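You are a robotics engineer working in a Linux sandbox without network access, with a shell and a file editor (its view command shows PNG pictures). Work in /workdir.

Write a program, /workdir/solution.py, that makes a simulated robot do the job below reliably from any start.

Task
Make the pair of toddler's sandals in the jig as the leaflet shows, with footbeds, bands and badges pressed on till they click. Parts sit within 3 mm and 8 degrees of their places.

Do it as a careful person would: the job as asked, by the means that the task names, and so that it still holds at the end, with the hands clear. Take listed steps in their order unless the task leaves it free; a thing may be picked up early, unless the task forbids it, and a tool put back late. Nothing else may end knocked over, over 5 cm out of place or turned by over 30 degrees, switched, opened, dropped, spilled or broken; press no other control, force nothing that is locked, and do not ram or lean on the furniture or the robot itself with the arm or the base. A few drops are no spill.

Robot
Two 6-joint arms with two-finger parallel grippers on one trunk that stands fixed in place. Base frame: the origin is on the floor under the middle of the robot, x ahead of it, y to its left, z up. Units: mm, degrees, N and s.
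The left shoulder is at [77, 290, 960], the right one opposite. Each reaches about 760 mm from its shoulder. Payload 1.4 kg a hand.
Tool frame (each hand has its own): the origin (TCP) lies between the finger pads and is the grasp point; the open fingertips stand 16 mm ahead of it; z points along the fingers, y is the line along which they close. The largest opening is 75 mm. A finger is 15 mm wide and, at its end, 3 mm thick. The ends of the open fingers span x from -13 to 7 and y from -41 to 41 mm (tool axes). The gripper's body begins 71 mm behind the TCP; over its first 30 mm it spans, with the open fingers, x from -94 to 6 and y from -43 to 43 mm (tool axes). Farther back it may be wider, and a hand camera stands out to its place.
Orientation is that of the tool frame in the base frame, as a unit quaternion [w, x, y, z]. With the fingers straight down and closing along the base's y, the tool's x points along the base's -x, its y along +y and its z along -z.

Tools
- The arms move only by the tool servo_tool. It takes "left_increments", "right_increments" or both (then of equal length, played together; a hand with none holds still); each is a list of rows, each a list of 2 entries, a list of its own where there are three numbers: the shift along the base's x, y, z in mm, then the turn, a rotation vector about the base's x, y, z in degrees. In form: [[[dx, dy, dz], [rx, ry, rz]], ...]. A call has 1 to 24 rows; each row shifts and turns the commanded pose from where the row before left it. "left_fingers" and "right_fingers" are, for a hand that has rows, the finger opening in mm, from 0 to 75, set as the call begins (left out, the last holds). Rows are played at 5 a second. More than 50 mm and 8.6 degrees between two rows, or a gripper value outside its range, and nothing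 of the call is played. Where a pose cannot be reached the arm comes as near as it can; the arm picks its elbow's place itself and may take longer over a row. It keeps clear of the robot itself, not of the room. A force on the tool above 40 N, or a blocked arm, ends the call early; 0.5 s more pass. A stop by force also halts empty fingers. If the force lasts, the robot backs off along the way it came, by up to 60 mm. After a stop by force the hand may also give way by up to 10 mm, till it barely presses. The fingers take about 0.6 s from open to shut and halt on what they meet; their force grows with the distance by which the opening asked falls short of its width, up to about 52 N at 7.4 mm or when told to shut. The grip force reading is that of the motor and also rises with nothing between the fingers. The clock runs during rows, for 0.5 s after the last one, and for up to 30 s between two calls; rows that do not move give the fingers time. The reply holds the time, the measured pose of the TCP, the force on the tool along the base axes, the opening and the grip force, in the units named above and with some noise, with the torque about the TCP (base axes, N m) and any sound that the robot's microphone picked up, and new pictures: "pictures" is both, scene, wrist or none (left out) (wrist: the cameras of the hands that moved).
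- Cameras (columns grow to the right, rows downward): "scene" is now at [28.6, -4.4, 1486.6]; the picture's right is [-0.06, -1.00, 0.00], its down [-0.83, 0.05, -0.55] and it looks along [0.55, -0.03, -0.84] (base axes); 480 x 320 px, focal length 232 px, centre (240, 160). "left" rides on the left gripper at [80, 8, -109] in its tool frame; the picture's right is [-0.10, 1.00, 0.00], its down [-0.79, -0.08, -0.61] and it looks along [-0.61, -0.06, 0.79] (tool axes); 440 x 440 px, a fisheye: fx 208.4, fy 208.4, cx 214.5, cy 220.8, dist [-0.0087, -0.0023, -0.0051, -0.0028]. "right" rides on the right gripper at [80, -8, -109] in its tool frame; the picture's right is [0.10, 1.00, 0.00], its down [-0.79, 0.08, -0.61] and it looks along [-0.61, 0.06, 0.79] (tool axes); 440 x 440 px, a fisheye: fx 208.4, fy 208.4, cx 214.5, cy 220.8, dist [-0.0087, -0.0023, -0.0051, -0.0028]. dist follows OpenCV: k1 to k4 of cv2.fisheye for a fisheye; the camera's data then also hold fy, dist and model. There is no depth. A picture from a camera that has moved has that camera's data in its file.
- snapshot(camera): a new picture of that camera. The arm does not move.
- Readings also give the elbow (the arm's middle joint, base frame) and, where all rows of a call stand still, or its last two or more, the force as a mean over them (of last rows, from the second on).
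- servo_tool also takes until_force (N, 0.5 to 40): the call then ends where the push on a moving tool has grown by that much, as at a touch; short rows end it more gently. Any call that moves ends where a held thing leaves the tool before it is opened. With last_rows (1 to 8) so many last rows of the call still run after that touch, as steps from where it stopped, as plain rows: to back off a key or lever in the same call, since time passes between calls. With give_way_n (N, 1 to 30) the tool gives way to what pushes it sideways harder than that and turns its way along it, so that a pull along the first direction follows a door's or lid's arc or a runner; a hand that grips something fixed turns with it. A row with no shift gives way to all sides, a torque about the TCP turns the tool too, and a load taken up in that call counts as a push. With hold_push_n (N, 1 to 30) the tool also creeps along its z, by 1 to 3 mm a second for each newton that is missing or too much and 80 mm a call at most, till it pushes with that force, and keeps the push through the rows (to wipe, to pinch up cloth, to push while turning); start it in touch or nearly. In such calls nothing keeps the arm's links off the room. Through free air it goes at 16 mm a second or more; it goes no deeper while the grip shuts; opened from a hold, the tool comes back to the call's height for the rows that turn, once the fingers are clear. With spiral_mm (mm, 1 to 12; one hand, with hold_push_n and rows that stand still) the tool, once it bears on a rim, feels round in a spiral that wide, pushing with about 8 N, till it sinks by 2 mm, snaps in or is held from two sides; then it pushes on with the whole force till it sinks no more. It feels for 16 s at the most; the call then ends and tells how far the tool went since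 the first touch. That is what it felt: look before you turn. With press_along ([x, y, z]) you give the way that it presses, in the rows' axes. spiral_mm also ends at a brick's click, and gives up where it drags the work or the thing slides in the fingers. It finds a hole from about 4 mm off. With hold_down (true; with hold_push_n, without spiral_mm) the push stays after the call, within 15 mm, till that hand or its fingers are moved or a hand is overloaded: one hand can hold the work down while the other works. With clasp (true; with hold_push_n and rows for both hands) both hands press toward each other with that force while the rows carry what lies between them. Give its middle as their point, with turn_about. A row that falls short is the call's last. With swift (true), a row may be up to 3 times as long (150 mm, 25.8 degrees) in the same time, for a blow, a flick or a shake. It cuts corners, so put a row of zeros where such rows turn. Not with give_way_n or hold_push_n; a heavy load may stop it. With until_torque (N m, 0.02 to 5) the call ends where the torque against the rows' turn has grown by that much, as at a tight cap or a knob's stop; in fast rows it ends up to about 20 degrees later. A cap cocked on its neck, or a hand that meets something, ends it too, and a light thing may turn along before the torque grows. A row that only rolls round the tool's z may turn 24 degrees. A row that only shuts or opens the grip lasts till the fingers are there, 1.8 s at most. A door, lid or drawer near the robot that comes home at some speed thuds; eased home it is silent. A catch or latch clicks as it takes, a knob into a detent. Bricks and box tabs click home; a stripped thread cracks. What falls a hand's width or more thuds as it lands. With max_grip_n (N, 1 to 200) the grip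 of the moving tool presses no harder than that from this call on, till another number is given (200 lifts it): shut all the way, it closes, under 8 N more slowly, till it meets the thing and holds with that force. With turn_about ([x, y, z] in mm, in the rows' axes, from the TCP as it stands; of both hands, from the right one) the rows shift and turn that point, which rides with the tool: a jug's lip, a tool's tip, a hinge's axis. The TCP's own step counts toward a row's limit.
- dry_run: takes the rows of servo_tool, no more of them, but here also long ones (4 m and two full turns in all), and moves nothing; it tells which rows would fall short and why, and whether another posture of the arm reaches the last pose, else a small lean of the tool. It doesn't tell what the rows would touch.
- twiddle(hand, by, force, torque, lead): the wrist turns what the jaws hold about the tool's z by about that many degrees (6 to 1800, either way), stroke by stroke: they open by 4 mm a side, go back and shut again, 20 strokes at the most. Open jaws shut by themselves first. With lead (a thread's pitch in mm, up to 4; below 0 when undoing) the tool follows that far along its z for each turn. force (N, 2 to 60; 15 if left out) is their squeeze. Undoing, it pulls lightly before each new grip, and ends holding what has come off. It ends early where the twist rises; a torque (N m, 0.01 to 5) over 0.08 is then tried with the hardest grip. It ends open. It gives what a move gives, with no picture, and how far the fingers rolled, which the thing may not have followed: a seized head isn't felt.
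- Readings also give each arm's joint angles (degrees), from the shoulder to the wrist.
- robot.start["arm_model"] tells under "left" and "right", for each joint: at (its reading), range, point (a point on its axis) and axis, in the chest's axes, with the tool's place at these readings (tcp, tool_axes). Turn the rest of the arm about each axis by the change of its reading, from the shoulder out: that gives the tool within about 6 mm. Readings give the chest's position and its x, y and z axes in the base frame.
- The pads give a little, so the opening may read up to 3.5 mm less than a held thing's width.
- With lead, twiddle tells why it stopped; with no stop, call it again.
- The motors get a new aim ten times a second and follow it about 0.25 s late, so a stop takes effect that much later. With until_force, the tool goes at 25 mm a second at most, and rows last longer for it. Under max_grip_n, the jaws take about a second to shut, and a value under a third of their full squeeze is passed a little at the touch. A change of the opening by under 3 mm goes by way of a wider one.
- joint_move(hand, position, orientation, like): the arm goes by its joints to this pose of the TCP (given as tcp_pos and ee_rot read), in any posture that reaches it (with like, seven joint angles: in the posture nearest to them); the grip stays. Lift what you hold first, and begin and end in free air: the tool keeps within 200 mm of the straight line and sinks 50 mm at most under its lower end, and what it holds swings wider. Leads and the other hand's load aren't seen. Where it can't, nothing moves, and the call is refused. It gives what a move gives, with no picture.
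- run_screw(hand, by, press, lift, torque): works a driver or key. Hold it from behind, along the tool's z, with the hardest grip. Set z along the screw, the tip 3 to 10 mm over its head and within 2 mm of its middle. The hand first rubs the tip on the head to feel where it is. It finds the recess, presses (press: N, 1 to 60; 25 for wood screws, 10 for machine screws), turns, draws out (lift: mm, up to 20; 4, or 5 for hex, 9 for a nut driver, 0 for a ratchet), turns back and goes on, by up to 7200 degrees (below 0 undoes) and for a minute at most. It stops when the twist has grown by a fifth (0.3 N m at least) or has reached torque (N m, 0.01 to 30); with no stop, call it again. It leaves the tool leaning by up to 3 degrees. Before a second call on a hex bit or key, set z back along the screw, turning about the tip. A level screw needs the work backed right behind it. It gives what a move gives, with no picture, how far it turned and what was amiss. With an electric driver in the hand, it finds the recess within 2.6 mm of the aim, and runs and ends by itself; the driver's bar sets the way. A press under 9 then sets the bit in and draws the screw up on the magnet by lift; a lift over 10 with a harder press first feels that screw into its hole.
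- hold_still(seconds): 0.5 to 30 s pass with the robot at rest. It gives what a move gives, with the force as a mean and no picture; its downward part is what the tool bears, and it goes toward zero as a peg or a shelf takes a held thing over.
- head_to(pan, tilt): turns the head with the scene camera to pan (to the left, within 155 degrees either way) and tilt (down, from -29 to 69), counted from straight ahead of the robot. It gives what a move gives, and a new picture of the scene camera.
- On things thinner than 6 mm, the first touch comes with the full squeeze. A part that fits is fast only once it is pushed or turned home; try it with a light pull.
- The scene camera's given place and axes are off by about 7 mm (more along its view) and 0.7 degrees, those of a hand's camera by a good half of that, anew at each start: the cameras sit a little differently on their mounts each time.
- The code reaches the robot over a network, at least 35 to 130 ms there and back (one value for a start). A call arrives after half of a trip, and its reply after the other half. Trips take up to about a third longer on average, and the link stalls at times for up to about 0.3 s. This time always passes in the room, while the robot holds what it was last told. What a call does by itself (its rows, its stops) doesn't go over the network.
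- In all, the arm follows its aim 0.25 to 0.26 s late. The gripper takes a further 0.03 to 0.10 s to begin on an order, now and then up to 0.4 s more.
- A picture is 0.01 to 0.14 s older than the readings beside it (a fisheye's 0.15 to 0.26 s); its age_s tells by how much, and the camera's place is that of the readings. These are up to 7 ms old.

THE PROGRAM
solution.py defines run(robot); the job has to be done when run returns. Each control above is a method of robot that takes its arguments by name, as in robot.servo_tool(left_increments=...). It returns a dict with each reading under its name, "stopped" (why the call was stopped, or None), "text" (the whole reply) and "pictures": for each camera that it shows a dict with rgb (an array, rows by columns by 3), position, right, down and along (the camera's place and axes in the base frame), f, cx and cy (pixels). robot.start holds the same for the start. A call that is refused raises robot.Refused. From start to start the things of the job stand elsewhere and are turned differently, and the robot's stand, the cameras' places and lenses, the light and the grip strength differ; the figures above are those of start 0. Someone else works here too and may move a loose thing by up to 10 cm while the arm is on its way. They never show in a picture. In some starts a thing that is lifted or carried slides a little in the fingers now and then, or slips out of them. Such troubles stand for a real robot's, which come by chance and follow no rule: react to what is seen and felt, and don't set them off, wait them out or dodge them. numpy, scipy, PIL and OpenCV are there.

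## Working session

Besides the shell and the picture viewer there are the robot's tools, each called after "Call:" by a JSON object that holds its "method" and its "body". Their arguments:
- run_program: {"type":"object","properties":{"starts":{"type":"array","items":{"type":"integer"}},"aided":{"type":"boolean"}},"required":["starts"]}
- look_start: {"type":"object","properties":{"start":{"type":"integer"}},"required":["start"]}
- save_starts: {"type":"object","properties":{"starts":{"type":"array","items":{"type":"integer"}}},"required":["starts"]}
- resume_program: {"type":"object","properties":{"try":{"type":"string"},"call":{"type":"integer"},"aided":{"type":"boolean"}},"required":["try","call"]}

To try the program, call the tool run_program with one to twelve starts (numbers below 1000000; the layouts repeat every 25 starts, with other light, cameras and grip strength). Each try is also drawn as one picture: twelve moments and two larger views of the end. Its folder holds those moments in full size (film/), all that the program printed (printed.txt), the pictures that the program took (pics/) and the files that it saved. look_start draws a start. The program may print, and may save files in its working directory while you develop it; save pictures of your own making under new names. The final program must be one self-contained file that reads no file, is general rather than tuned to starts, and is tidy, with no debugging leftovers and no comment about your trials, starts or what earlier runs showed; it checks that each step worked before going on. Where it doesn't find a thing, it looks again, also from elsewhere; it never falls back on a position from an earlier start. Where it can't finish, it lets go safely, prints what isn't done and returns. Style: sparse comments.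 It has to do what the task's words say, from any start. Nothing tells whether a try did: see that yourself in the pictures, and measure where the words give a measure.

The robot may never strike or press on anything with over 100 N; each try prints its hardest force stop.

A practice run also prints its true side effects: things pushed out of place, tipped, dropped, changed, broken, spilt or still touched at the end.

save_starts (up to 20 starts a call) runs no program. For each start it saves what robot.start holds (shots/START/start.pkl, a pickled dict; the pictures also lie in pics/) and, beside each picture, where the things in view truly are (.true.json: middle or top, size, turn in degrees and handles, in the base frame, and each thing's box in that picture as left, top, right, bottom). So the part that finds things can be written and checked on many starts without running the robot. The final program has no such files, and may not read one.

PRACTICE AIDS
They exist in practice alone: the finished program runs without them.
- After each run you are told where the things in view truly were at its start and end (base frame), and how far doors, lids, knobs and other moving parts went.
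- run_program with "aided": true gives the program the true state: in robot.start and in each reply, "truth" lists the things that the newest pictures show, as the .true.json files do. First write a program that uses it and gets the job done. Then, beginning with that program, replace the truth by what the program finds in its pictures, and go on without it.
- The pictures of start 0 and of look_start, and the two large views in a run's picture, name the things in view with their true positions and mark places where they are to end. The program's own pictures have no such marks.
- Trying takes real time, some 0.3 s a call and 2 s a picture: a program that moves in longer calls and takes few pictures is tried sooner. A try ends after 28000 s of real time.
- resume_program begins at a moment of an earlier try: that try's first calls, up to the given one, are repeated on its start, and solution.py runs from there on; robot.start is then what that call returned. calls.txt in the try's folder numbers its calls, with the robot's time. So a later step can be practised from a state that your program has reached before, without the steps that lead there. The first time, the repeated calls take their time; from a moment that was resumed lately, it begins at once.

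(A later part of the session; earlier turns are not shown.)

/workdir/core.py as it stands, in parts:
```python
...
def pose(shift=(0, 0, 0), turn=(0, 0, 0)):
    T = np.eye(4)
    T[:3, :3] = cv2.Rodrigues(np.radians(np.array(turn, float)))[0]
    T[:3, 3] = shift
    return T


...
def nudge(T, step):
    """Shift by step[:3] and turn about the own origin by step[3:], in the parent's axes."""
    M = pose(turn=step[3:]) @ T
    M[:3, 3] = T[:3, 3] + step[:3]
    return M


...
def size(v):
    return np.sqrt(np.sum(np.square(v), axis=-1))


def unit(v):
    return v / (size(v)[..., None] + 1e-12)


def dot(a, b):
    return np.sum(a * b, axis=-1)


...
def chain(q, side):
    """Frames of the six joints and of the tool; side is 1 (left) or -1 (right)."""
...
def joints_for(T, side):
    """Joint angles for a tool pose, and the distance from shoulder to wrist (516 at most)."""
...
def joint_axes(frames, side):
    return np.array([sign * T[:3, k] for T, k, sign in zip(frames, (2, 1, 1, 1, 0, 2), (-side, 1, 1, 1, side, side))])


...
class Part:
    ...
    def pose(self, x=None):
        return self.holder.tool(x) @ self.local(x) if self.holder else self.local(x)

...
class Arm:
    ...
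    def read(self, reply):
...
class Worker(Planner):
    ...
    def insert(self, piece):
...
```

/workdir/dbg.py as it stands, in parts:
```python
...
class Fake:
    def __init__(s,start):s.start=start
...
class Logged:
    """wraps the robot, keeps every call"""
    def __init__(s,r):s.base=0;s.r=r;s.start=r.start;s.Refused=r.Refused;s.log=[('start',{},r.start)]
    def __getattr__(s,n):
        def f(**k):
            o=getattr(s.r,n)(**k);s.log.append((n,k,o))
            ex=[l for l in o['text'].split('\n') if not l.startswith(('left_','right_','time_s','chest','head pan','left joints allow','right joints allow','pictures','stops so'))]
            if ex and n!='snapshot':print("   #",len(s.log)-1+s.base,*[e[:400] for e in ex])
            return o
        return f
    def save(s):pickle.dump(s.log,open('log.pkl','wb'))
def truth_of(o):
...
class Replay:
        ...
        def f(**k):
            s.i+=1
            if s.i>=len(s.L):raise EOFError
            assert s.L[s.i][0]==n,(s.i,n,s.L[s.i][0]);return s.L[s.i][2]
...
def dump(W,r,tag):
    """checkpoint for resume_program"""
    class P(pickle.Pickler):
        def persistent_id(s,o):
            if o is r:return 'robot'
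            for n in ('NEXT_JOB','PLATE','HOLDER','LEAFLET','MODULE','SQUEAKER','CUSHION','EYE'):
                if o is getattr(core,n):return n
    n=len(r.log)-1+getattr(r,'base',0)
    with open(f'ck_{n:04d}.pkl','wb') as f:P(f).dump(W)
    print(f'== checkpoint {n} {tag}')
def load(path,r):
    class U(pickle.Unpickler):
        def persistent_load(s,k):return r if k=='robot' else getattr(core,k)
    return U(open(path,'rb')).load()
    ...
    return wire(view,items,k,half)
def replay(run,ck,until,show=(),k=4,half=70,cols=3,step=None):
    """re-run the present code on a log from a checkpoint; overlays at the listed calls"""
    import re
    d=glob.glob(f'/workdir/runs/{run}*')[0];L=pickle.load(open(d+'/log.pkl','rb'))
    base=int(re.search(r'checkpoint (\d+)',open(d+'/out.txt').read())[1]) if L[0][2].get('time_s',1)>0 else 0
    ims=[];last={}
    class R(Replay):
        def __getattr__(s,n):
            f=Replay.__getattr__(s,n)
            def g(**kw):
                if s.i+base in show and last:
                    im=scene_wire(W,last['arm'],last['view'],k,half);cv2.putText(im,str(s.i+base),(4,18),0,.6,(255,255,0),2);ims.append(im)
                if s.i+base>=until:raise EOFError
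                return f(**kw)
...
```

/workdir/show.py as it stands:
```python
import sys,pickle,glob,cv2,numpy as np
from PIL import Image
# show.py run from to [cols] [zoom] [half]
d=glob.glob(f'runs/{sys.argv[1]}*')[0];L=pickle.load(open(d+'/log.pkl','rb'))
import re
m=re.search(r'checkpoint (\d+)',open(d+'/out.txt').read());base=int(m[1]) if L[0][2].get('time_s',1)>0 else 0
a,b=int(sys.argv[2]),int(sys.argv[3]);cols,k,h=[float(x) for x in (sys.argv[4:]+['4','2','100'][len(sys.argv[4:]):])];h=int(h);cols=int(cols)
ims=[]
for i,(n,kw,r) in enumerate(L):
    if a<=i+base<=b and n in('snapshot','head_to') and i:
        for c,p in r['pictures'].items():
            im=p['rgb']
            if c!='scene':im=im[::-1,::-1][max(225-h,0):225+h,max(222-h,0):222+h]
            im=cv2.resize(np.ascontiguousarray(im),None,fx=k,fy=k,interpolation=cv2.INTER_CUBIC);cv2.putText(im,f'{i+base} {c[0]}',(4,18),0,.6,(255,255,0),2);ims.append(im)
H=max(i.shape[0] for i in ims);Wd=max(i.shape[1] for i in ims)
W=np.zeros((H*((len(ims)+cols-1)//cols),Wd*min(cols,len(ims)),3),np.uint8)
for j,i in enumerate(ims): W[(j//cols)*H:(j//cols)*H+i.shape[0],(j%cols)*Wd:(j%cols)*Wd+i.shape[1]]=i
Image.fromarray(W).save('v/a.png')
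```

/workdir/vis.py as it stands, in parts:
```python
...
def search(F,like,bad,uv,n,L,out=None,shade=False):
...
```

```bash
cd /workdir && cat > calls.py <<'E'
import sys,glob
sys.path.insert(0,'/workdir')
from dbg import *
np.set_printoptions(precision=1,suppress=True,linewidth=220)
L,base=read_log(sys.argv[1])
for i in range(int(sys.argv[2]),int(sys.argv[3])+1):
    n,k,o=L[i-base]
    if n!='servo_tool':print(i,n);continue
    a='left' if 'left_increments' in k else 'right';R=np.array([r[0]+r[1] for r in k[a+'_increments']])
    print(i,a[0],len(R),R.sum(0),{x:y for x,y in k.items() if 'incr' not in x and x!='press_along'},'->',o[a+'_tcp_pos'],'q',np.array(o[a+'_joint angles'])[[0,1,3,4,5,6]],'F',o[a+'_force'],'w',o[a+'_width'],o.get('heard') or '',(o['stopped'] or '')[:18])
E
python3 - <<'E'
s=open('/workdir/dbg.py').read()
s=s.replace('''    def __init__(s,r):s.base=0;s.r=r;s.start=r.start;s.Refused=r.Refused;s.log=[('start',{},r.start)]''','''    def __init__(s,r):s.base=0;s.r=r;s.start=r.start;s.Refused=r.Refused;s.n=0;s.f=open('log.pk','wb');pickle.dump(('start',{},r.start),s.f)''')
s=s.replace("s.log.append((n,k,o))","s.n+=1;pickle.dump((n,k,o),s.f);s.f.flush()")
s=s.replace('''len(s.log)-1+s.base,*[e[:400] for e in ex])''','''s.n+s.base,*[e.replace('the force on the tool changed by as much as was asked','force').split('; the commanded')[0][:300] for e in ex])''')
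s=s.replace("def save(s):pickle.dump(s.log,open('log.pkl','wb'))","def save(s):s.f.close()")
s=s.replace("n=len(r.log)-1+getattr(r,'base',0)","n=r.n+r.base")
s=s.replace('''def replay(run,''','''def read_log(run):
    import re
    d=glob.glob(f'/workdir/runs/{run}*' if '_' not in run else f'/workdir/runs/{run}'.replace('_','_start') if 'start' not in run else f'/workdir/runs/{run}')[0]
    if os.path.exists(d+'/log.pkl'):L=pickle.load(open(d+'/log.pkl','rb'))
    else:
        L=[];f=open(d+'/log.pk','rb')
        try:
            while 1:L.append(pickle.load(f))
        except (EOFError,pickle.UnpicklingError):pass
    read_log.dir=d
    return L,int(re.search(r'checkpoint (\\d+)',open(d+'/out.txt').read())[1]) if L[0][2].get('time_s',1)>0 else 0
def replay(run,''')
s=s.replace('''    d=glob.glob(f'/workdir/runs/{run}*')[0];L=pickle.load(open(d+'/log.pkl','rb'))
    base=int(re.search(r'checkpoint (\\d+)',open(d+'/out.txt').read())[1]) if L[0][2].get('time_s',1)>0 else 0
''','''    L,base=read_log(run);d=read_log.dir
''')
open('/workdir/dbg.py','w').write(s)
s=open('/workdir/show.py').read()
i=s.index("d=glob");j=s.index("a,b=int")
s=s[:i]+"from dbg import read_log\nL,base=read_log(sys.argv[1])\n"+s[j:]
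open('/workdir/show.py','w').write(s)
E
python3 calls.py 021_0 132 156; python3 calls.py 021_0 52 64; python3 calls.py 021_3 318 340
```

```text
132 r 24 [-331.8 -401.5  216.7    6.8   18.4  -45.2] {'right_fingers': 75.0} -> [230.2, -509.7, 1021.8] q [-50.3   2.5  91.7  77.9  89.3  -6.7] F [0.6, -1.9, -0.1] w 74.9  
133 r 2 [0. 0. 0. 0. 0. 0.] {'right_fingers': 75.0} -> [230.2, -509.6, 1021.8] q [-50.3   2.4  91.7  77.9  89.3  -6.7] F [1.0, -1.3, 0.5] w 74.9  
134 l 24 [ 213.9   -7.6 -175.9   11.3  -40.5    9.9] {'left_fingers': 48.0} -> [490.9, 351.3, 844.7] q [ -2.9  18.5 128.4 -14.  104.   14.1] F [-0.7, -0.9, 1.4] w 48.0  
135 l 5 [  0.    0.  -53.5  -0.    0.    0. ] {'left_fingers': 48.0} -> [491.7, 351.9, 792.4] q [ -2.9  28.2 130.8 -26.2 104.   14.1] F [0.6, -0.2, 1.6] w 48.0  
136 snapshot
137 l 3 [ -4.2   0.7 -18.1   0.2  -0.4  -4.2] {'until_force': 14} -> [487.5, 353.6, 773.7] q [ -4.2  31.6 133.6 -34.1 100.4  10.8] F [0.7, 0.7, 2.4] w 48.0  
138 snapshot
139 l 3 [-1.8 -1.3  0.4  0.   0.6 -0.7] {} -> [486.5, 352.4, 773.0] q [ -4.2  31.4 133.6 -33.5  99.9  10.4] F [2.1, -0.4, -1.4] w 48.0  
140 l 3 [ -0.8  -0.1 -10.6   0.1   0.1  -0.1] {'until_force': 14} -> [483.8, 351.8, 762.1] q [ -4.2  33.4 133.7 -34.9  99.8  10.2] F [-1.0, -0.3, 1.6] w 48.0  
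141 l 3 [ 1.9  0.3  0.3  0.1 -0.6 -0. ] {} -> [486.3, 351.7, 763.4] q [ -4.1  33.6 133.6 -35.6  99.9   9.9] F [-1.3, -0.5, 1.7] w 48.0  
142 l 1 [0. 0. 0. 0. 0. 0.] {'left_fingers': 0.0} -> [487.2, 352.1, 764.0] q [ -4.1  33.6 133.8 -36.2  99.9   9.9] F [0.1, 0.3, -0.2] w 28.9  
143 l 4 [ 0.  0. 30.  0.  0.  0.] {} -> [486.7, 350.4, 791.5] q [ -3.8  27.5 133.6 -29.9 100.    9.9] F [0.8, -0.1, -2.1] w 28.9  
144 l 23 [ 134.8 -342.4   26.9   -0.1   -0.1  -16.9] {} -> [619.6, 10.7, 821.3] q [ 32.   60.7  60.2  14.  113.6  23.2] F [-0.4, -0.4, 1.2] w 28.9  
145 snapshot
146 l 4 [  2.6  -0.1 -20.1  -0.4  -9.2   0.8] {'until_force': 14} -> [622.7, 10.8, 798.4] q [ 32.9  60.5  72.3  -6.3 117.7  21.3] F [4.5, -3.1, -2.0] w 28.9  
147 snapshot
148 l 3 [-1.4 -3.   1.4 -0.2 -0.8 -0.3] {} -> [621.0, 7.1, 798.3] q [ 33.5  60.5  73.   -7.6 118.3  21. ] F [1.7, 0.3, -1.1] w 28.9  
149 l 3 [ 1.2  2.5  1.4 -0.3 -0.  -0. ] {} -> [622.4, 9.5, 799.2] q [ 33.2  60.4  73.1  -7.7 118.3  21. ] F [1.9, -0.8, -2.1] w 28.9  
150 l 13 [  0.    0.  -18.6   0.    0.    0. ] {'until_force': 6} -> [624.3, 9.3, 799.9] q [ 33.1  60.6  72.8  -8.  118.3  21. ] F [-2.2, 0.8, -0.4] w 28.9  stopped in row 4 (
151 l 13 [  0.    0.  -19.3   0.    0.    0. ] {'until_force': 9} -> [629.0, 6.2, 796.2] q [ 33.3  61.8  73.  -11.9 118.9  21. ] F [0.5, -0.5, 0.9] w 28.9  stopped in row 10 
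152 l 11 [  0.    0.  -15.6   0.    0.    0. ] {'until_force': 9} -> [631.1, 4.4, 796.0] q [ 33.4  62.3  72.8 -12.9 119.   21. ] F [-0.6, 0.0, 0.1] w 28.9  stopped in row 6 (
153 snapshot
154 l 1 [0. 0. 0. 0. 0. 0.] {'hold_push_n': 8, 'spiral_mm': 3} -> [629.0, 9.6, 792.2] q [ 32.1  60.7  81.1 -24.9 115.5  21.8] F [-4.3, -0.9, 6.8] w 28.9  
155 snapshot
156 l 3 [0.  0.  2.4 0.  0.  0. ] {} -> [629.2, 10.6, 792.8] q [ 32.2  60.6  81.  -24.5 115.6  20.9] F [-2.2, -1.9, 6.3] w 28.9  
52 l 22 [ 268.7 -182.5 -210.6   -0.2   -0.1  -24. ] {'left_fingers': 0.0} -> [538.7, 175.0, 806.4] q [14.5 63.3 46.8 62.3 89.9  1.2] F [-0.1, -0.2, 0.6] w 0.0  
53 snapshot
54 l 4 [  0.1  -0.6 -26.    0.1  -0.5  -1.1] {} -> [537.5, 175.2, 781.3] q [14.6 63.8 51.6 56.6 89.9  0.6] F [0.3, 0.3, 0.8] w 0.0  
55 l 3 [ 1.3 -0.9 -0.8  0.1 -0.1 -0.4] {} -> [538.5, 174.0, 777.7] q [14.7 64.  52.2 55.6 89.9  0.5] F [-3.5, 0.6, 0.0] w 0.0  
56 l 3 [ 0.2  0.3  2.8  0.3  0.3 -0.3] {} -> [539.7, 173.4, 782.5] q [14.8 64.5 50.  57.4 90.1  0.2] F [-1.6, 0.2, 0.4] w 0.0  
57 l 3 [-0.4  3.1 -1.9 -0.1  0.1  0.4] {} -> [537.5, 176.9, 778.1] q [14.5 64.5 51.  57.  90.1  0.1] F [4.4, -1.6, 0.0] w 0.0  
58 l 13 [  0.   0. -18.   0.   0.   0.] {'until_force': 6} -> [537.4, 176.9, 775.4] q [14.5 64.4 51.8 56.  90.1  0.1] F [5.2, -0.1, 0.6] w 0.0  stopped in row 5 (
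59 l 11 [  0.    0.  -15.3   0.    0.    0. ] {'until_force': 9} -> [537.1, 176.0, 775.0] q [14.6 64.2 52.4 55.5 90.1  0.1] F [-1.6, -0.3, 1.9] w 0.0  stopped in row 7 (
60 l 13 [-79.3 -10.5   0.    0.    0.    0. ] {'hold_push_n': 5} -> [457.1, 168.3, 761.7] q [18.4 47.8 87.4 37.3 91.   3.6] F [4.0, -1.5, -1.6] w 0.0  
61 l 4 [ 0.  0. 35.  0.  0.  0.] {} -> [457.7, 167.5, 795.1] q [18.3 44.4 85.2 43.  90.7  3.6] F [-0.7, 0.7, -1.0] w 0.0  
62 l 13 [ 22.5   6.8 115.7  -0.4  -0.4  -1. ] {'left_fingers': 75.0} -> [479.8, 173.2, 910.8] q [16.7 41.7 62.6 67.6 90.3  1.8] F [-1.0, -0.8, -0.8] w 74.9  
63 snapshot
64 l 24 [  81.8   25.5 -113.5   -5.9    1.1  -88.7] {'left_fingers': 75.0} -> [561.6, 197.2, 801.6] q [ 12.6  67.3  39.8  74.   78.3 -91.8] F [-5.6, 1.9, 0.9] w 74.9  
318 l 4 [ 0.  0. 30.  0.  0.  0.] {} -> [294.1, 230.1, 800.8] q [ 20.    4.7 144.1  21.8 108.7  68.4] F [1.3, -0.1, -1.6] w 67.5  
319 l 24 [ 177.8 -273.6   65.1    0.1   -0.3  -43.7] {} -> [471.5, -43.1, 863.2] q [ 41.   59.3  42.   62.8 104.3  45.3] F [5.8, -4.6, 0.7] w 67.5  
320 l 3 [  0.   -0.  -25.2  -0.    0.   -0. ] {} -> [470.9, -42.7, 840.1] q [ 41.   58.9  48.   57.1 104.4  45.3] F [5.5, -4.5, 0.8] w 67.5  
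321 snapshot
322 l 3 [ -0.    0.4 -14.9  -0.8  -0.1  -0.4] {'until_force': 14} -> [470.0, -41.5, 824.5] q [ 40.8  58.9  51.7  53.5 104.   45.1] F [4.2, -3.8, -0.4] w 67.5  
323 snapshot
324 l 3 [ 1.9 -0.3 -1.3 -0.7 -0.5 -0.1] {} -> [471.7, -42.5, 823.1] q [ 40.7  58.3  53.3  51.5 103.7  44.9] F [1.6, -0.8, -0.9] w 67.5  
325 l 16 [  0.   0. -23.   0.   0.   0.] {'until_force': 6} -> [472.6, -43.2, 821.1] q [ 40.7  58.4  53.6  50.8 103.7  44.9] F [1.7, -1.6, 0.6] w 67.5  stopped in row 4 (
326 l 14 [  0.   0. -21.   0.   0.   0.] {'until_force': 9} -> [474.1, -44.1, 818.2] q [ 40.7  58.6  53.9  49.9 103.8  44.7] F [-2.7, 2.3, -0.1] w 67.5  stopped in row 9 (
327 l 13 [  0.    0.  -18.1   0.    0.    0. ] {'until_force': 9} -> [474.3, -44.1, 818.0] q [ 40.7  58.5  54.   49.7 103.8  44.5] F [-0.3, 0.9, 2.1] w 67.5  stopped in row 5 (
328 l 1 [0. 0. 0. 0. 0. 0.] {'hold_push_n': 16, 'spiral_mm': 3} -> [472.8, -43.1, 816.4] q [ 41.   55.6  60.4  44.1 104.3  43.6] F [-1.5, 0.8, 10.2] w 67.5  
329 l 6 [ 0.  0.  0.  0.  0. -0.] {'hold_push_n': 14} -> [473.0, -42.3, 814.4] q [ 41.1  55.7  60.7  44.  105.1  44.8] F [-1.7, -0.6, 13.9] w 67.5  
330 l 6 [0. 0. 0. 0. 0. 0.] {'hold_push_n': 14} -> [473.2, -41.8, 814.0] q [ 41.   55.6  61.   43.6 104.9  43.8] F [-3.2, 1.1, 13.5] w 67.5  
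331 l 3 [0.  0.  5.8 0.  0.  0. ] {} -> [473.3, -42.3, 815.5] q [ 41.1  55.5  60.9  43.8 104.9  43.8] F [-2.8, 2.9, 6.9] w 67.5  
332 l 3 [0.  0.  2.5 0.  0.  0. ] {} -> [473.1, -42.5, 816.0] q [ 41.1  55.6  60.7  44.  104.9  43.9] F [-4.3, 3.6, 4.3] w 67.5  
333 l 3 [ 0.  0. 19.  0.  0.  0.] {} -> [465.4, -40.0, 826.8] q [ 41.   55.3  58.1  49.  103.8  44.4] F [-0.7, 0.4, -0.3] w 67.5  
334 snapshot
335 l 3 [ 7.2 -0.7 -0.5 -0.2  0.5  0.7] {'until_force': 14} -> [472.3, -41.1, 829.2] q [ 40.5  56.9  54.5  50.9 103.5  44.8] F [-4.3, 3.1, -0.7] w 67.5  
336 snapshot
337 l 3 [-1.8 -1.3 -7.   0.2  0.3 -0.3] {} -> [471.4, -41.8, 822.4] q [ 40.6  58.   53.8  51.2 103.3  44.8] F [-1.1, 1.3, 0.1] w 67.5  
338 l 16 [  0.    0.  -23.3   0.    0.    0. ] {'until_force': 6} -> [470.7, -41.8, 815.0] q [ 40.7  58.5  54.7  49.9 103.3  44.8] F [-2.2, 2.0, 0.1] w 67.5  stopped in row 7 (
339 l 11 [  0.    0.  -15.9   0.    0.    0. ] {'until_force': 9} -> [470.5, -42.8, 807.8] q [ 40.7  58.9  55.6  48.5 103.1  44.8] F [1.5, -2.0, 1.5] w 67.5 snap stopped in row 10 
340 l 1 [0. 0. 0. 0. 0. 0.] {'left_fingers': 75.0} -> [469.9, -42.1, 806.6] q [ 40.6  58.9  55.9  48.4 103.1  44.9] F [-1.2, 1.9, -1.2] w 75.0  
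```

```bash
cd /workdir && cat > lag.py <<'E'
import sys
sys.path.insert(0,'/workdir')
from dbg import *
def rd(o,a):
    w,x,y,z=o[a+'_ee_rot'];return pose(o[a+'_tcp_pos'],np.degrees(Rotation.from_quat([x,y,z,w]).as_rotvec()))
def series(run):
    L,base=read_log(run);out=[]
    C={a:rd(L[0][2],a) for a in('left','right')};ok={a:False for a in C};last={a:C[a].copy() for a in C}
    for i,(n,k,o) in enumerate(L):
        if n!='servo_tool':continue
        a='left' if 'left_increments' in k else 'right';side=1 if a=='left' else -1
        R=np.array([r[0]+r[1] for r in k[a+'_increments']]);M=rd(o,a);C0=C[a];P=C0
        for r in R:P=nudge(P,r)
        t=o['text'];kind='plain'
        if 'now the measured' in t or 'out of reach' in t:P=M;ok[a]=True;kind='reset'
        elif "row's line" in t:
            d=unit(R[0,:3]);P=nudge(C0,np.r_[d*dot(d,M[:3,3]-C0[:3,3]),0,0,0]);kind='stop'
        elif 'hold_push_n' in k:ok[a]=False;kind='push'
        C[a]=P
        q=joints_for(M,side)[0];out.append(dict(i=i+base,a=a,kind=kind,ok=ok[a],q=q,q0=joints_for(last[a],side)[0],c=joints_for(P,side)[0],c0=joints_for(C0,side)[0],R=R,M=M,M0=last[a],F=np.r_[o[a+'_force'],o[a+'_torque']],k=k,span=joints_for(M,side)[1],side=side))
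        last[a]=M
    return out
if __name__=='__main__':
    np.set_printoptions(precision=2,suppress=True,linewidth=220,formatter={'float':lambda v:f'{v:6.2f}'})
    for s in series(sys.argv[1]):
        if int(sys.argv[2])<=s['i']<=int(sys.argv[3]):
            fr=chain(s['q'],s['side']);ax=joint_axes(fr,s['side']);p=np.array([T[:3,3] for T in fr])
            tau=[ax[j]@(s['F'][3:]+np.cross(p[6]-p[j],s['F'][:3])/1000) for j in range(6)]
            print(s['i'],s['a'][0],f"{s['kind']:5s}",'dc',(s['c']-s['c0'])[:5],'dq',(s['q']-s['q0'])[:5],'lag',(s['c']-s['q'])[:5],'tau',np.array(tau)[:5])
E
python3 lag.py 021_0 80 153
```

```text
80 l plain dc [  0.18   3.32   4.93  -8.54   0.14] dq [  0.29   3.39   5.19  -9.15   0.15] lag [  0.09  -0.65  -1.20   1.84   0.22] tau [  0.14  -0.45  -0.22   0.03  -0.08]
81 l stop  dc [  0.00   1.48   0.78  -2.26   0.00] dq [  0.11   0.36   0.49  -0.84   0.12] lag [ -0.02   0.47  -0.91   0.41   0.10] tau [ -0.05  -1.28  -1.59  -0.82   0.02]
82 l stop  dc [  0.00   0.05   0.02  -0.08   0.00] dq [ -0.01   0.05   0.03  -0.08  -0.00] lag [ -0.01   0.48  -0.92   0.41   0.10] tau [  0.12  -1.39  -1.61  -0.82  -0.17]
83 l plain dc [  0.00   0.00   0.00   0.00   0.00] dq [ -0.05  -0.10   0.15  -0.18  -0.11] lag [  0.04   0.58  -1.07   0.59   0.21] tau [ -0.00  -0.02  -0.11  -0.08  -0.02]
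84 l plain dc [  0.00  -2.64  -1.59   4.23   0.00] dq [  0.07  -2.28  -1.43   3.93   0.03] lag [ -0.03   0.22  -1.23   0.89   0.19] tau [ -0.09   0.61   0.43   0.08   0.01]
85 l plain dc [ -0.88 -16.25  32.88 -38.27  -2.24] dq [ -0.78 -16.39  31.92 -37.04  -1.76] lag [ -0.13   0.35  -0.27  -0.34  -0.30] tau [  0.09  -1.11  -0.77  -0.25  -0.02]
87 l plain dc [ -0.26   2.84   0.89  -3.53  -0.52] dq [ -0.33   2.70   1.10  -3.76  -0.64] lag [ -0.06   0.50  -0.48  -0.11  -0.18] tau [  0.27  -0.55  -0.50  -0.19  -0.07]
89 l plain dc [ -0.05   2.32   0.15  -2.26   0.06] dq [ -0.11   2.25   0.83  -3.05  -0.02] lag [ -0.00   0.56  -1.16   0.67  -0.10] tau [  0.31  -0.78  -0.72  -0.28  -0.10]
90 l plain dc [  0.28   0.08  -0.66   0.74   0.09] dq [  0.23   0.13  -0.63   0.35  -0.07] lag [  0.05   0.51  -1.19   1.06   0.06] tau [  0.05   0.06   0.77   0.48  -0.00]
91 l plain dc [ -0.02  -0.06  -0.02   0.38   0.16] dq [  0.07  -0.08  -0.20   0.43   0.15] lag [ -0.04   0.53  -1.01   1.01   0.08] tau [  0.21  -0.48  -0.46  -0.22  -0.07]
92 l plain dc [ -0.25   0.01   0.18  -0.06   0.01] dq [ -0.27   0.06   0.04   0.02  -0.02] lag [ -0.02   0.48  -0.87   0.93   0.11] tau [  0.06  -0.44  -0.38  -0.17  -0.02]
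93 l plain dc [  0.00   0.00   0.00   0.00   0.00] dq [  0.15   0.06  -0.15   0.21   0.01] lag [ -0.17   0.42  -0.72   0.73   0.11] tau [  0.06   0.17   0.77   0.44  -0.06]
94 l plain dc [  0.00  -4.29  -1.11   5.40   0.00] dq [  0.04  -3.64  -1.58   6.07   0.17] lag [ -0.21  -0.23  -0.25   0.06  -0.06] tau [ -0.49   0.67   0.01  -0.15   0.18]
95 l plain dc [ 17.68  24.38 -49.58  28.45  20.74] dq [ 17.41  23.98 -49.75  28.61  20.34] lag [  0.05   0.17  -0.08  -0.11   0.33] tau [ -0.08  -0.21  -0.06   0.05   0.03]
97 l plain dc [ -0.32   1.12   2.30  -3.21  -0.08] dq [ -0.11   1.33   1.90  -2.78   0.05] lag [ -0.15  -0.05   0.31  -0.55   0.20] tau [  0.59   0.28   0.24   0.15  -0.21]
99 l plain dc [ -0.17   0.05   0.59  -0.98  -0.20] dq [ -0.28   0.02   1.04  -1.28  -0.16] lag [ -0.04  -0.02  -0.14  -0.24   0.16] tau [  0.95   0.12  -0.31  -0.35  -0.29]
100 l plain dc [  0.29   0.03  -0.44   0.29  -0.04] dq [  0.32   0.01  -0.22  -0.01   0.15] lag [ -0.06  -0.00  -0.36   0.06  -0.04] tau [ -0.61  -0.40  -0.59  -0.40   0.16]
101 l stop  dc [  0.00   0.82   0.54  -1.36   0.00] dq [ -0.01   0.23   1.41  -2.15  -0.12] lag [ -0.05   0.59  -1.23   0.85   0.08] tau [ -0.03  -1.12  -0.31   0.14   0.12]
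102 l stop  dc [  0.00   0.02   0.01  -0.03   0.00] dq [  0.12  -0.21   0.58  -0.62   0.33] lag [ -0.18   0.82  -1.80   1.44  -0.25] tau [ -0.06  -1.08  -0.20   0.24   0.13]
104 l plain dc [  0.00   0.00   0.00   0.00   0.00] dq [  0.01   0.18  -0.59   0.70  -0.02] lag [ -0.18   0.63  -1.21   0.74  -0.23] tau [ -0.36   0.22   0.96   0.83   0.16]
105 l plain dc [  0.00  -2.29  -1.91   4.20   0.00] dq [ -0.01  -2.28  -1.24   3.63  -0.11] lag [ -0.17   0.62  -1.88   1.31  -0.12] tau [  0.22  -0.69  -1.69  -1.41  -0.11]
107 l plain dc [-48.34 -66.52  42.27  47.12 -18.37] dq [-47.98 -65.68  40.73  47.80 -18.18] lag [ -0.53  -0.22  -0.33   0.63  -0.31] tau [  0.02  -0.05  -0.48  -0.42  -0.03]
108 r plain dc [ 58.15  56.27 -30.49 -46.30   3.58] dq [ 58.41  55.08 -29.10 -46.35   3.53] lag [ -0.14   1.07  -0.93  -0.34  -0.05] tau [  0.04  -1.16  -0.76  -0.22  -0.01]
109 r plain dc [  0.00   0.00   0.00   0.00   0.00] dq [ -0.00   0.09  -0.18   0.20  -0.01] lag [ -0.13   0.98  -0.75  -0.54  -0.04] tau [  0.19  -0.24  -0.02   0.08  -0.04]
111 r plain dc [ -0.36   2.11   0.98  -3.12  -0.17] dq [ -0.23   2.66   0.20  -2.75  -0.06] lag [ -0.27   0.43   0.04  -0.91  -0.14] tau [  0.17   0.12   0.83   0.77  -0.07]
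113 r plain dc [ -0.21  -0.51   0.98  -0.61  -0.14] dq [ -0.21  -0.02   0.41  -0.28   0.03] lag [ -0.27  -0.06   0.61  -1.24  -0.31] tau [  0.42  -0.77  -1.02  -0.63  -0.15]
114 r plain dc [  0.01   0.83   1.25  -2.33  -0.16] dq [ -0.25   0.50   1.35  -2.47  -0.34] lag [ -0.01   0.27   0.50  -1.09  -0.14] tau [ -0.28  -0.44  -0.14   0.04   0.10]
115 r plain dc [  0.53   0.29  -0.05   0.11   0.18] dq [  0.45   0.31   0.18  -0.37   0.12] lag [  0.06   0.25   0.27  -0.61  -0.08] tau [  0.24  -0.21  -0.02   0.08  -0.03]
116 r plain dc [  0.00   0.00   0.00   0.00   0.00] dq [  0.05   0.04  -0.03  -0.01  -0.00] lag [  0.01   0.21   0.30  -0.60  -0.07] tau [ -0.46  -0.02   0.82   0.81   0.07]
117 r plain dc [  0.00  -2.88  -1.64   4.52   0.00] dq [  0.23  -2.00  -1.98   4.23   0.03] lag [ -0.23  -0.67   0.63  -0.31  -0.10] tau [ -0.02   1.20   0.71   0.19  -0.00]
118 r plain dc [ 14.25  -6.58   8.65  -0.67   7.80] dq [ 14.04  -6.97   7.96   0.48   7.47] lag [ -0.02  -0.27   1.32  -1.47   0.22] tau [ -0.21  -0.52  -0.11   0.13   0.04]
120 r plain dc [ -0.27   2.05   1.32  -3.02   0.18] dq [ -0.25   2.18   1.40  -3.12   0.22] lag [ -0.04  -0.40   1.24  -1.37   0.19] tau [ -0.21   0.56   0.90   0.62   0.06]
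122 r plain dc [  0.34   0.02   0.28  -0.48  -0.09] dq [  0.27   0.01   0.69  -0.68   0.05] lag [  0.02  -0.40   0.83  -1.16   0.05] tau [ -0.31  -0.12  -0.58  -0.47   0.07]
123 r plain dc [  0.07  -0.00  -0.41   0.21  -0.14] dq [  0.06  -0.01  -0.22   0.10  -0.01] lag [  0.03  -0.40   0.65  -1.06  -0.07] tau [ -0.05   0.15  -0.30  -0.31  -0.01]
124 r plain dc [  0.01   0.01  -0.19   0.11  -0.12] dq [  0.08  -0.12   0.18  -0.19   0.05] lag [ -0.04  -0.27   0.28  -0.77  -0.24] tau [ -0.10   0.25  -0.49  -0.54  -0.02]
125 r stop  dc [  0.00   0.90   0.50  -1.40   0.00] dq [ -0.09   0.54   0.74  -1.41  -0.35] lag [  0.05   0.09   0.04  -0.76   0.11] tau [  0.08   1.03   1.46   0.91  -0.02]
126 r stop  dc [  0.00   0.16   0.08  -0.23   0.00] dq [  0.03   0.10   0.26  -0.56   0.09] lag [  0.02   0.15  -0.15  -0.43   0.02] tau [ -0.13   0.04   1.13   0.91   0.11]
127 r stop  dc [  0.00   0.00   0.00  -0.00   0.00] dq [ -0.04   0.18  -0.43   0.49   0.01] lag [  0.06  -0.03   0.28  -0.92   0.01] tau [  0.46  -1.98  -1.43  -0.49  -0.15]
129 r plain dc [  0.00   0.00   0.00   0.00   0.00] dq [  0.08  -0.11   0.27  -0.25   0.08] lag [ -0.03   0.07   0.01  -0.66  -0.07] tau [ -0.11  -1.45  -0.68  -0.04  -0.02]
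130 r plain dc [  0.00  -2.56  -1.67   4.23   0.00] dq [  0.02  -2.21  -1.37   3.06  -0.04] lag [ -0.05  -0.28  -0.29   0.51  -0.03] tau [ -0.04   0.66   0.16  -0.12   0.01]
132 r plain dc [-72.84 -48.67  18.62  49.86 -11.34] dq [-72.77 -49.20  18.55  50.50 -10.99] lag [ -0.12   0.25  -0.22  -0.14  -0.37] tau [ -0.25   0.13  -0.35  -0.46   0.19]
133 r plain dc [  0.00   0.00   0.00   0.00   0.00] dq [  0.01  -0.02   0.02  -0.00   0.00] lag [ -0.13   0.27  -0.24  -0.13  -0.37] tau [ -0.01  -0.05  -0.48  -0.42   0.07]
134 l plain dc [ 12.41  24.73  28.56 -93.45  14.71] dq [ 12.20  25.03  27.69 -92.19  14.59] lag [ -0.33  -0.52   0.55  -0.63  -0.20] tau [  0.40  -0.41  -0.11   0.02  -0.17]
135 l plain dc [ -0.00   9.85   2.68 -12.53  -0.00] dq [ -0.07   9.68   2.51 -12.34   0.01] lag [ -0.25  -0.36   0.71  -0.82  -0.21] tau [  0.12  -0.75  -0.69  -0.34  -0.04]
137 l plain dc [ -1.26   3.18   2.36  -6.73  -3.95] dq [ -1.28   3.38   2.79  -7.87  -3.55] lag [ -0.23  -0.55   0.28   0.32  -0.60] tau [ -0.31  -1.13  -0.97  -0.51   0.20]
139 l plain dc [  0.01  -0.44   0.08   0.82  -0.50] dq [  0.01  -0.08  -0.03   0.48  -0.48] lag [ -0.23  -0.91   0.39   0.66  -0.62] tau [  0.25   0.20  -0.46  -0.17  -0.11]
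140 l plain dc [  0.02   2.24   0.15  -2.30  -0.02] dq [  0.03   1.96   0.09  -1.33  -0.06] lag [ -0.25  -0.63   0.45  -0.31  -0.58] tau [  0.08  -0.44   0.02  -0.03   0.01]
141 l plain dc [  0.00   0.30   0.03  -0.95   0.04] dq [  0.10   0.13  -0.09  -0.69   0.08] lag [ -0.34  -0.46   0.57  -0.57  -0.62] tau [  0.16  -0.39   0.15   0.04  -0.04]
142 l plain dc [  0.00   0.00   0.00   0.00   0.00] dq [ -0.05   0.05   0.07  -0.49  -0.02] lag [ -0.30  -0.51   0.50  -0.08  -0.61] tau [ -0.15   0.06   0.00   0.01   0.05]
143 l plain dc [  0.00  -6.54  -0.31   6.85   0.00] dq [  0.21  -6.08  -0.03   6.11  -0.04] lag [ -0.51  -0.97   0.22   0.66  -0.57] tau [  0.06   0.70   0.26   0.14  -0.03]
144 l plain dc [ 36.38  34.31 -74.21  43.74  14.32] dq [ 35.89  33.22 -73.49  44.03  13.80] lag [ -0.02   0.13  -0.49   0.37  -0.04] tau [  0.39  -0.70  -0.40  -0.12  -0.10]
146 l plain dc [  1.14  -0.83  13.14 -21.37   4.49] dq [  0.98  -0.21  12.05 -20.17   4.07] lag [  0.15  -0.49   0.59  -0.82   0.37] tau [  0.47   0.38  -0.79  -0.56  -0.44]
148 l plain dc [  0.36  -0.35   1.08  -1.66   0.22] dq [  0.54  -0.01   0.68  -1.40   0.66] lag [ -0.03  -0.84   0.99  -1.08  -0.07] tau [ -0.68   0.52   0.10   0.02   0.06]
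149 l plain dc [ -0.36  -0.34   0.40  -0.26  -0.45] dq [ -0.25  -0.11   0.08  -0.09  -0.02] lag [ -0.14  -1.07   1.31  -1.25  -0.50] tau [ -0.11   0.97   0.22   0.02  -0.11]
150 l stop  dc [  0.00   0.64   0.03  -0.67   0.00] dq [ -0.10   0.17  -0.26  -0.31  -0.05] lag [ -0.04  -0.60   1.60  -1.61  -0.45] tau [  0.18   0.59   0.79   0.42   0.03]
151 l stop  dc [  0.00   0.47   0.01  -0.48   0.00] dq [  0.12   1.23   0.30  -3.88   0.47] lag [ -0.16  -1.36   1.31   1.79  -0.92] tau [  0.10  -0.67  -0.54  -0.26  -0.00]
152 l stop  dc [  0.00   0.03   0.00  -0.03   0.00] dq [  0.10   0.50  -0.24  -1.15   0.28] lag [ -0.26  -1.83   1.55   2.92  -1.20] tau [  0.20  -0.03   0.05   0.01  -0.06]
```

```bash
cd /workdir && cat > t18.py <<'E'
from lag import *
np.set_printoptions(precision=2,suppress=True,linewidth=220)
S=[]
for run in ('021_0','021_3','018','019','020','012','013'):
    try:s=series(run)
    except Exception as e:print(run,e);continue
    valid={'left':run.startswith('021'),'right':run.startswith('021')}
    for x in s:
        x['valid']=valid[x['a']] and x['kind'] in('plain','stop')
        if x['kind']=='push':valid[x['a']]=False
        if x['kind']=='reset':valid[x['a']]=True
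        if x['valid']:S.append(x)
print(len(S))
def cart(x):
    side=x['side'];M0,M=x['M0'],x['M'];C0,C=chain(x['c0'],side)[-1],chain(x['c'],side)[-1]
    r=unit(np.r_[M[:2,3]-(60,300*side),0]);B=np.array([r,np.cross(UP,r),UP]);p=(0,0,12)
    return B@(put(C0,p)-put(M0,p)),B@(put(C,p)-put(M,p)),B@(put(C,p)-put(C0,p))
D=[(cart(x),x) for x in S]
for name,f in (('still',lambda d,x:size(d[2])<.01 and x['kind']=='plain'),('tiny',lambda d,x:.01<size(d[2])<5 and x['kind']=='plain'),('down 5-30',lambda d,x:5<size(d[2])<30 and d[2][2]<-4 and x['kind']=='plain'),('up',lambda d,x:5<size(d[2])<40 and d[2][2]>4 and x['kind']=='plain'),('long',lambda d,x:size(d[2])>60 and x['kind']=='plain'),('stop',lambda d,x:x['kind']=='stop' and d[2][2]<-2.5)):
    X=np.array([d for d,x in D if f(d,x)]);print(name,len(X))
    for k in range(3):
        a,b=X[:,0,k],X[:,1,k];co=np.polyfit(a,b,1);print('   ',k,'lag0 %.2f+-%.2f lag1 %.2f+-%.2f  drift sd %.2f  slope %.2f res %.2f'%(a.mean(),a.std(),b.mean(),b.std(),(b-a).std(),co[0],(b-np.polyval(co,a)).std()))
E
python3 t18.py
```

```text
372
still 34
    0 lag0 0.42+-1.35 lag1 0.31+-1.39  drift sd 0.63  slope 0.92 res 0.62
    1 lag0 0.15+-1.30 lag1 0.07+-1.32  drift sd 0.69  slope 0.87 res 0.67
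    2 lag0 0.50+-1.82 lag1 0.39+-1.64  drift sd 1.01  slope 0.75 res 0.90
tiny 67
    0 lag0 0.89+-1.40 lag1 0.90+-1.37  drift sd 1.08  slope 0.68 res 0.98
    1 lag0 -0.39+-2.13 lag1 -0.33+-2.10  drift sd 0.55  slope 0.95 res 0.54
    2 lag0 1.42+-1.88 lag1 1.65+-1.81  drift sd 1.46  slope 0.66 res 1.31
down 5-30 32
    0 lag0 0.73+-1.43 lag1 1.06+-1.43  drift sd 0.97  slope 0.77 res 0.91
    1 lag0 -0.02+-1.64 lag1 0.00+-1.71  drift sd 0.84  slope 0.92 res 0.83
    2 lag0 0.02+-1.75 lag1 0.34+-1.99  drift sd 1.29  slope 0.88 res 1.27
up 33
    0 lag0 0.02+-1.37 lag1 0.51+-1.43  drift sd 0.95  slope 0.80 res 0.91
    1 lag0 0.19+-1.46 lag1 0.19+-1.42  drift sd 0.77  slope 0.84 res 0.73
    2 lag0 0.48+-1.36 lag1 3.00+-1.45  drift sd 1.74  slope 0.25 res 1.41
long 143
    0 lag0 0.64+-1.24 lag1 0.65+-1.38  drift sd 1.43  slope 0.46 res 1.26
    1 lag0 -0.17+-1.28 lag1 -0.08+-1.25  drift sd 1.39  slope 0.39 res 1.15
    2 lag0 0.49+-1.87 lag1 -0.01+-1.44  drift sd 2.16  slope 0.13 res 1.42
stop 23
    0 lag0 0.92+-1.42 lag1 0.44+-1.50  drift sd 0.74  slope 0.92 res 0.73
    1 lag0 -0.22+-1.45 lag1 -0.26+-1.40  drift sd 0.63  slope 0.87 res 0.60
    2 lag0 1.13+-1.36 lag1 0.01+-0.02  drift sd 1.36  slope 0.00 res 0.02
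```

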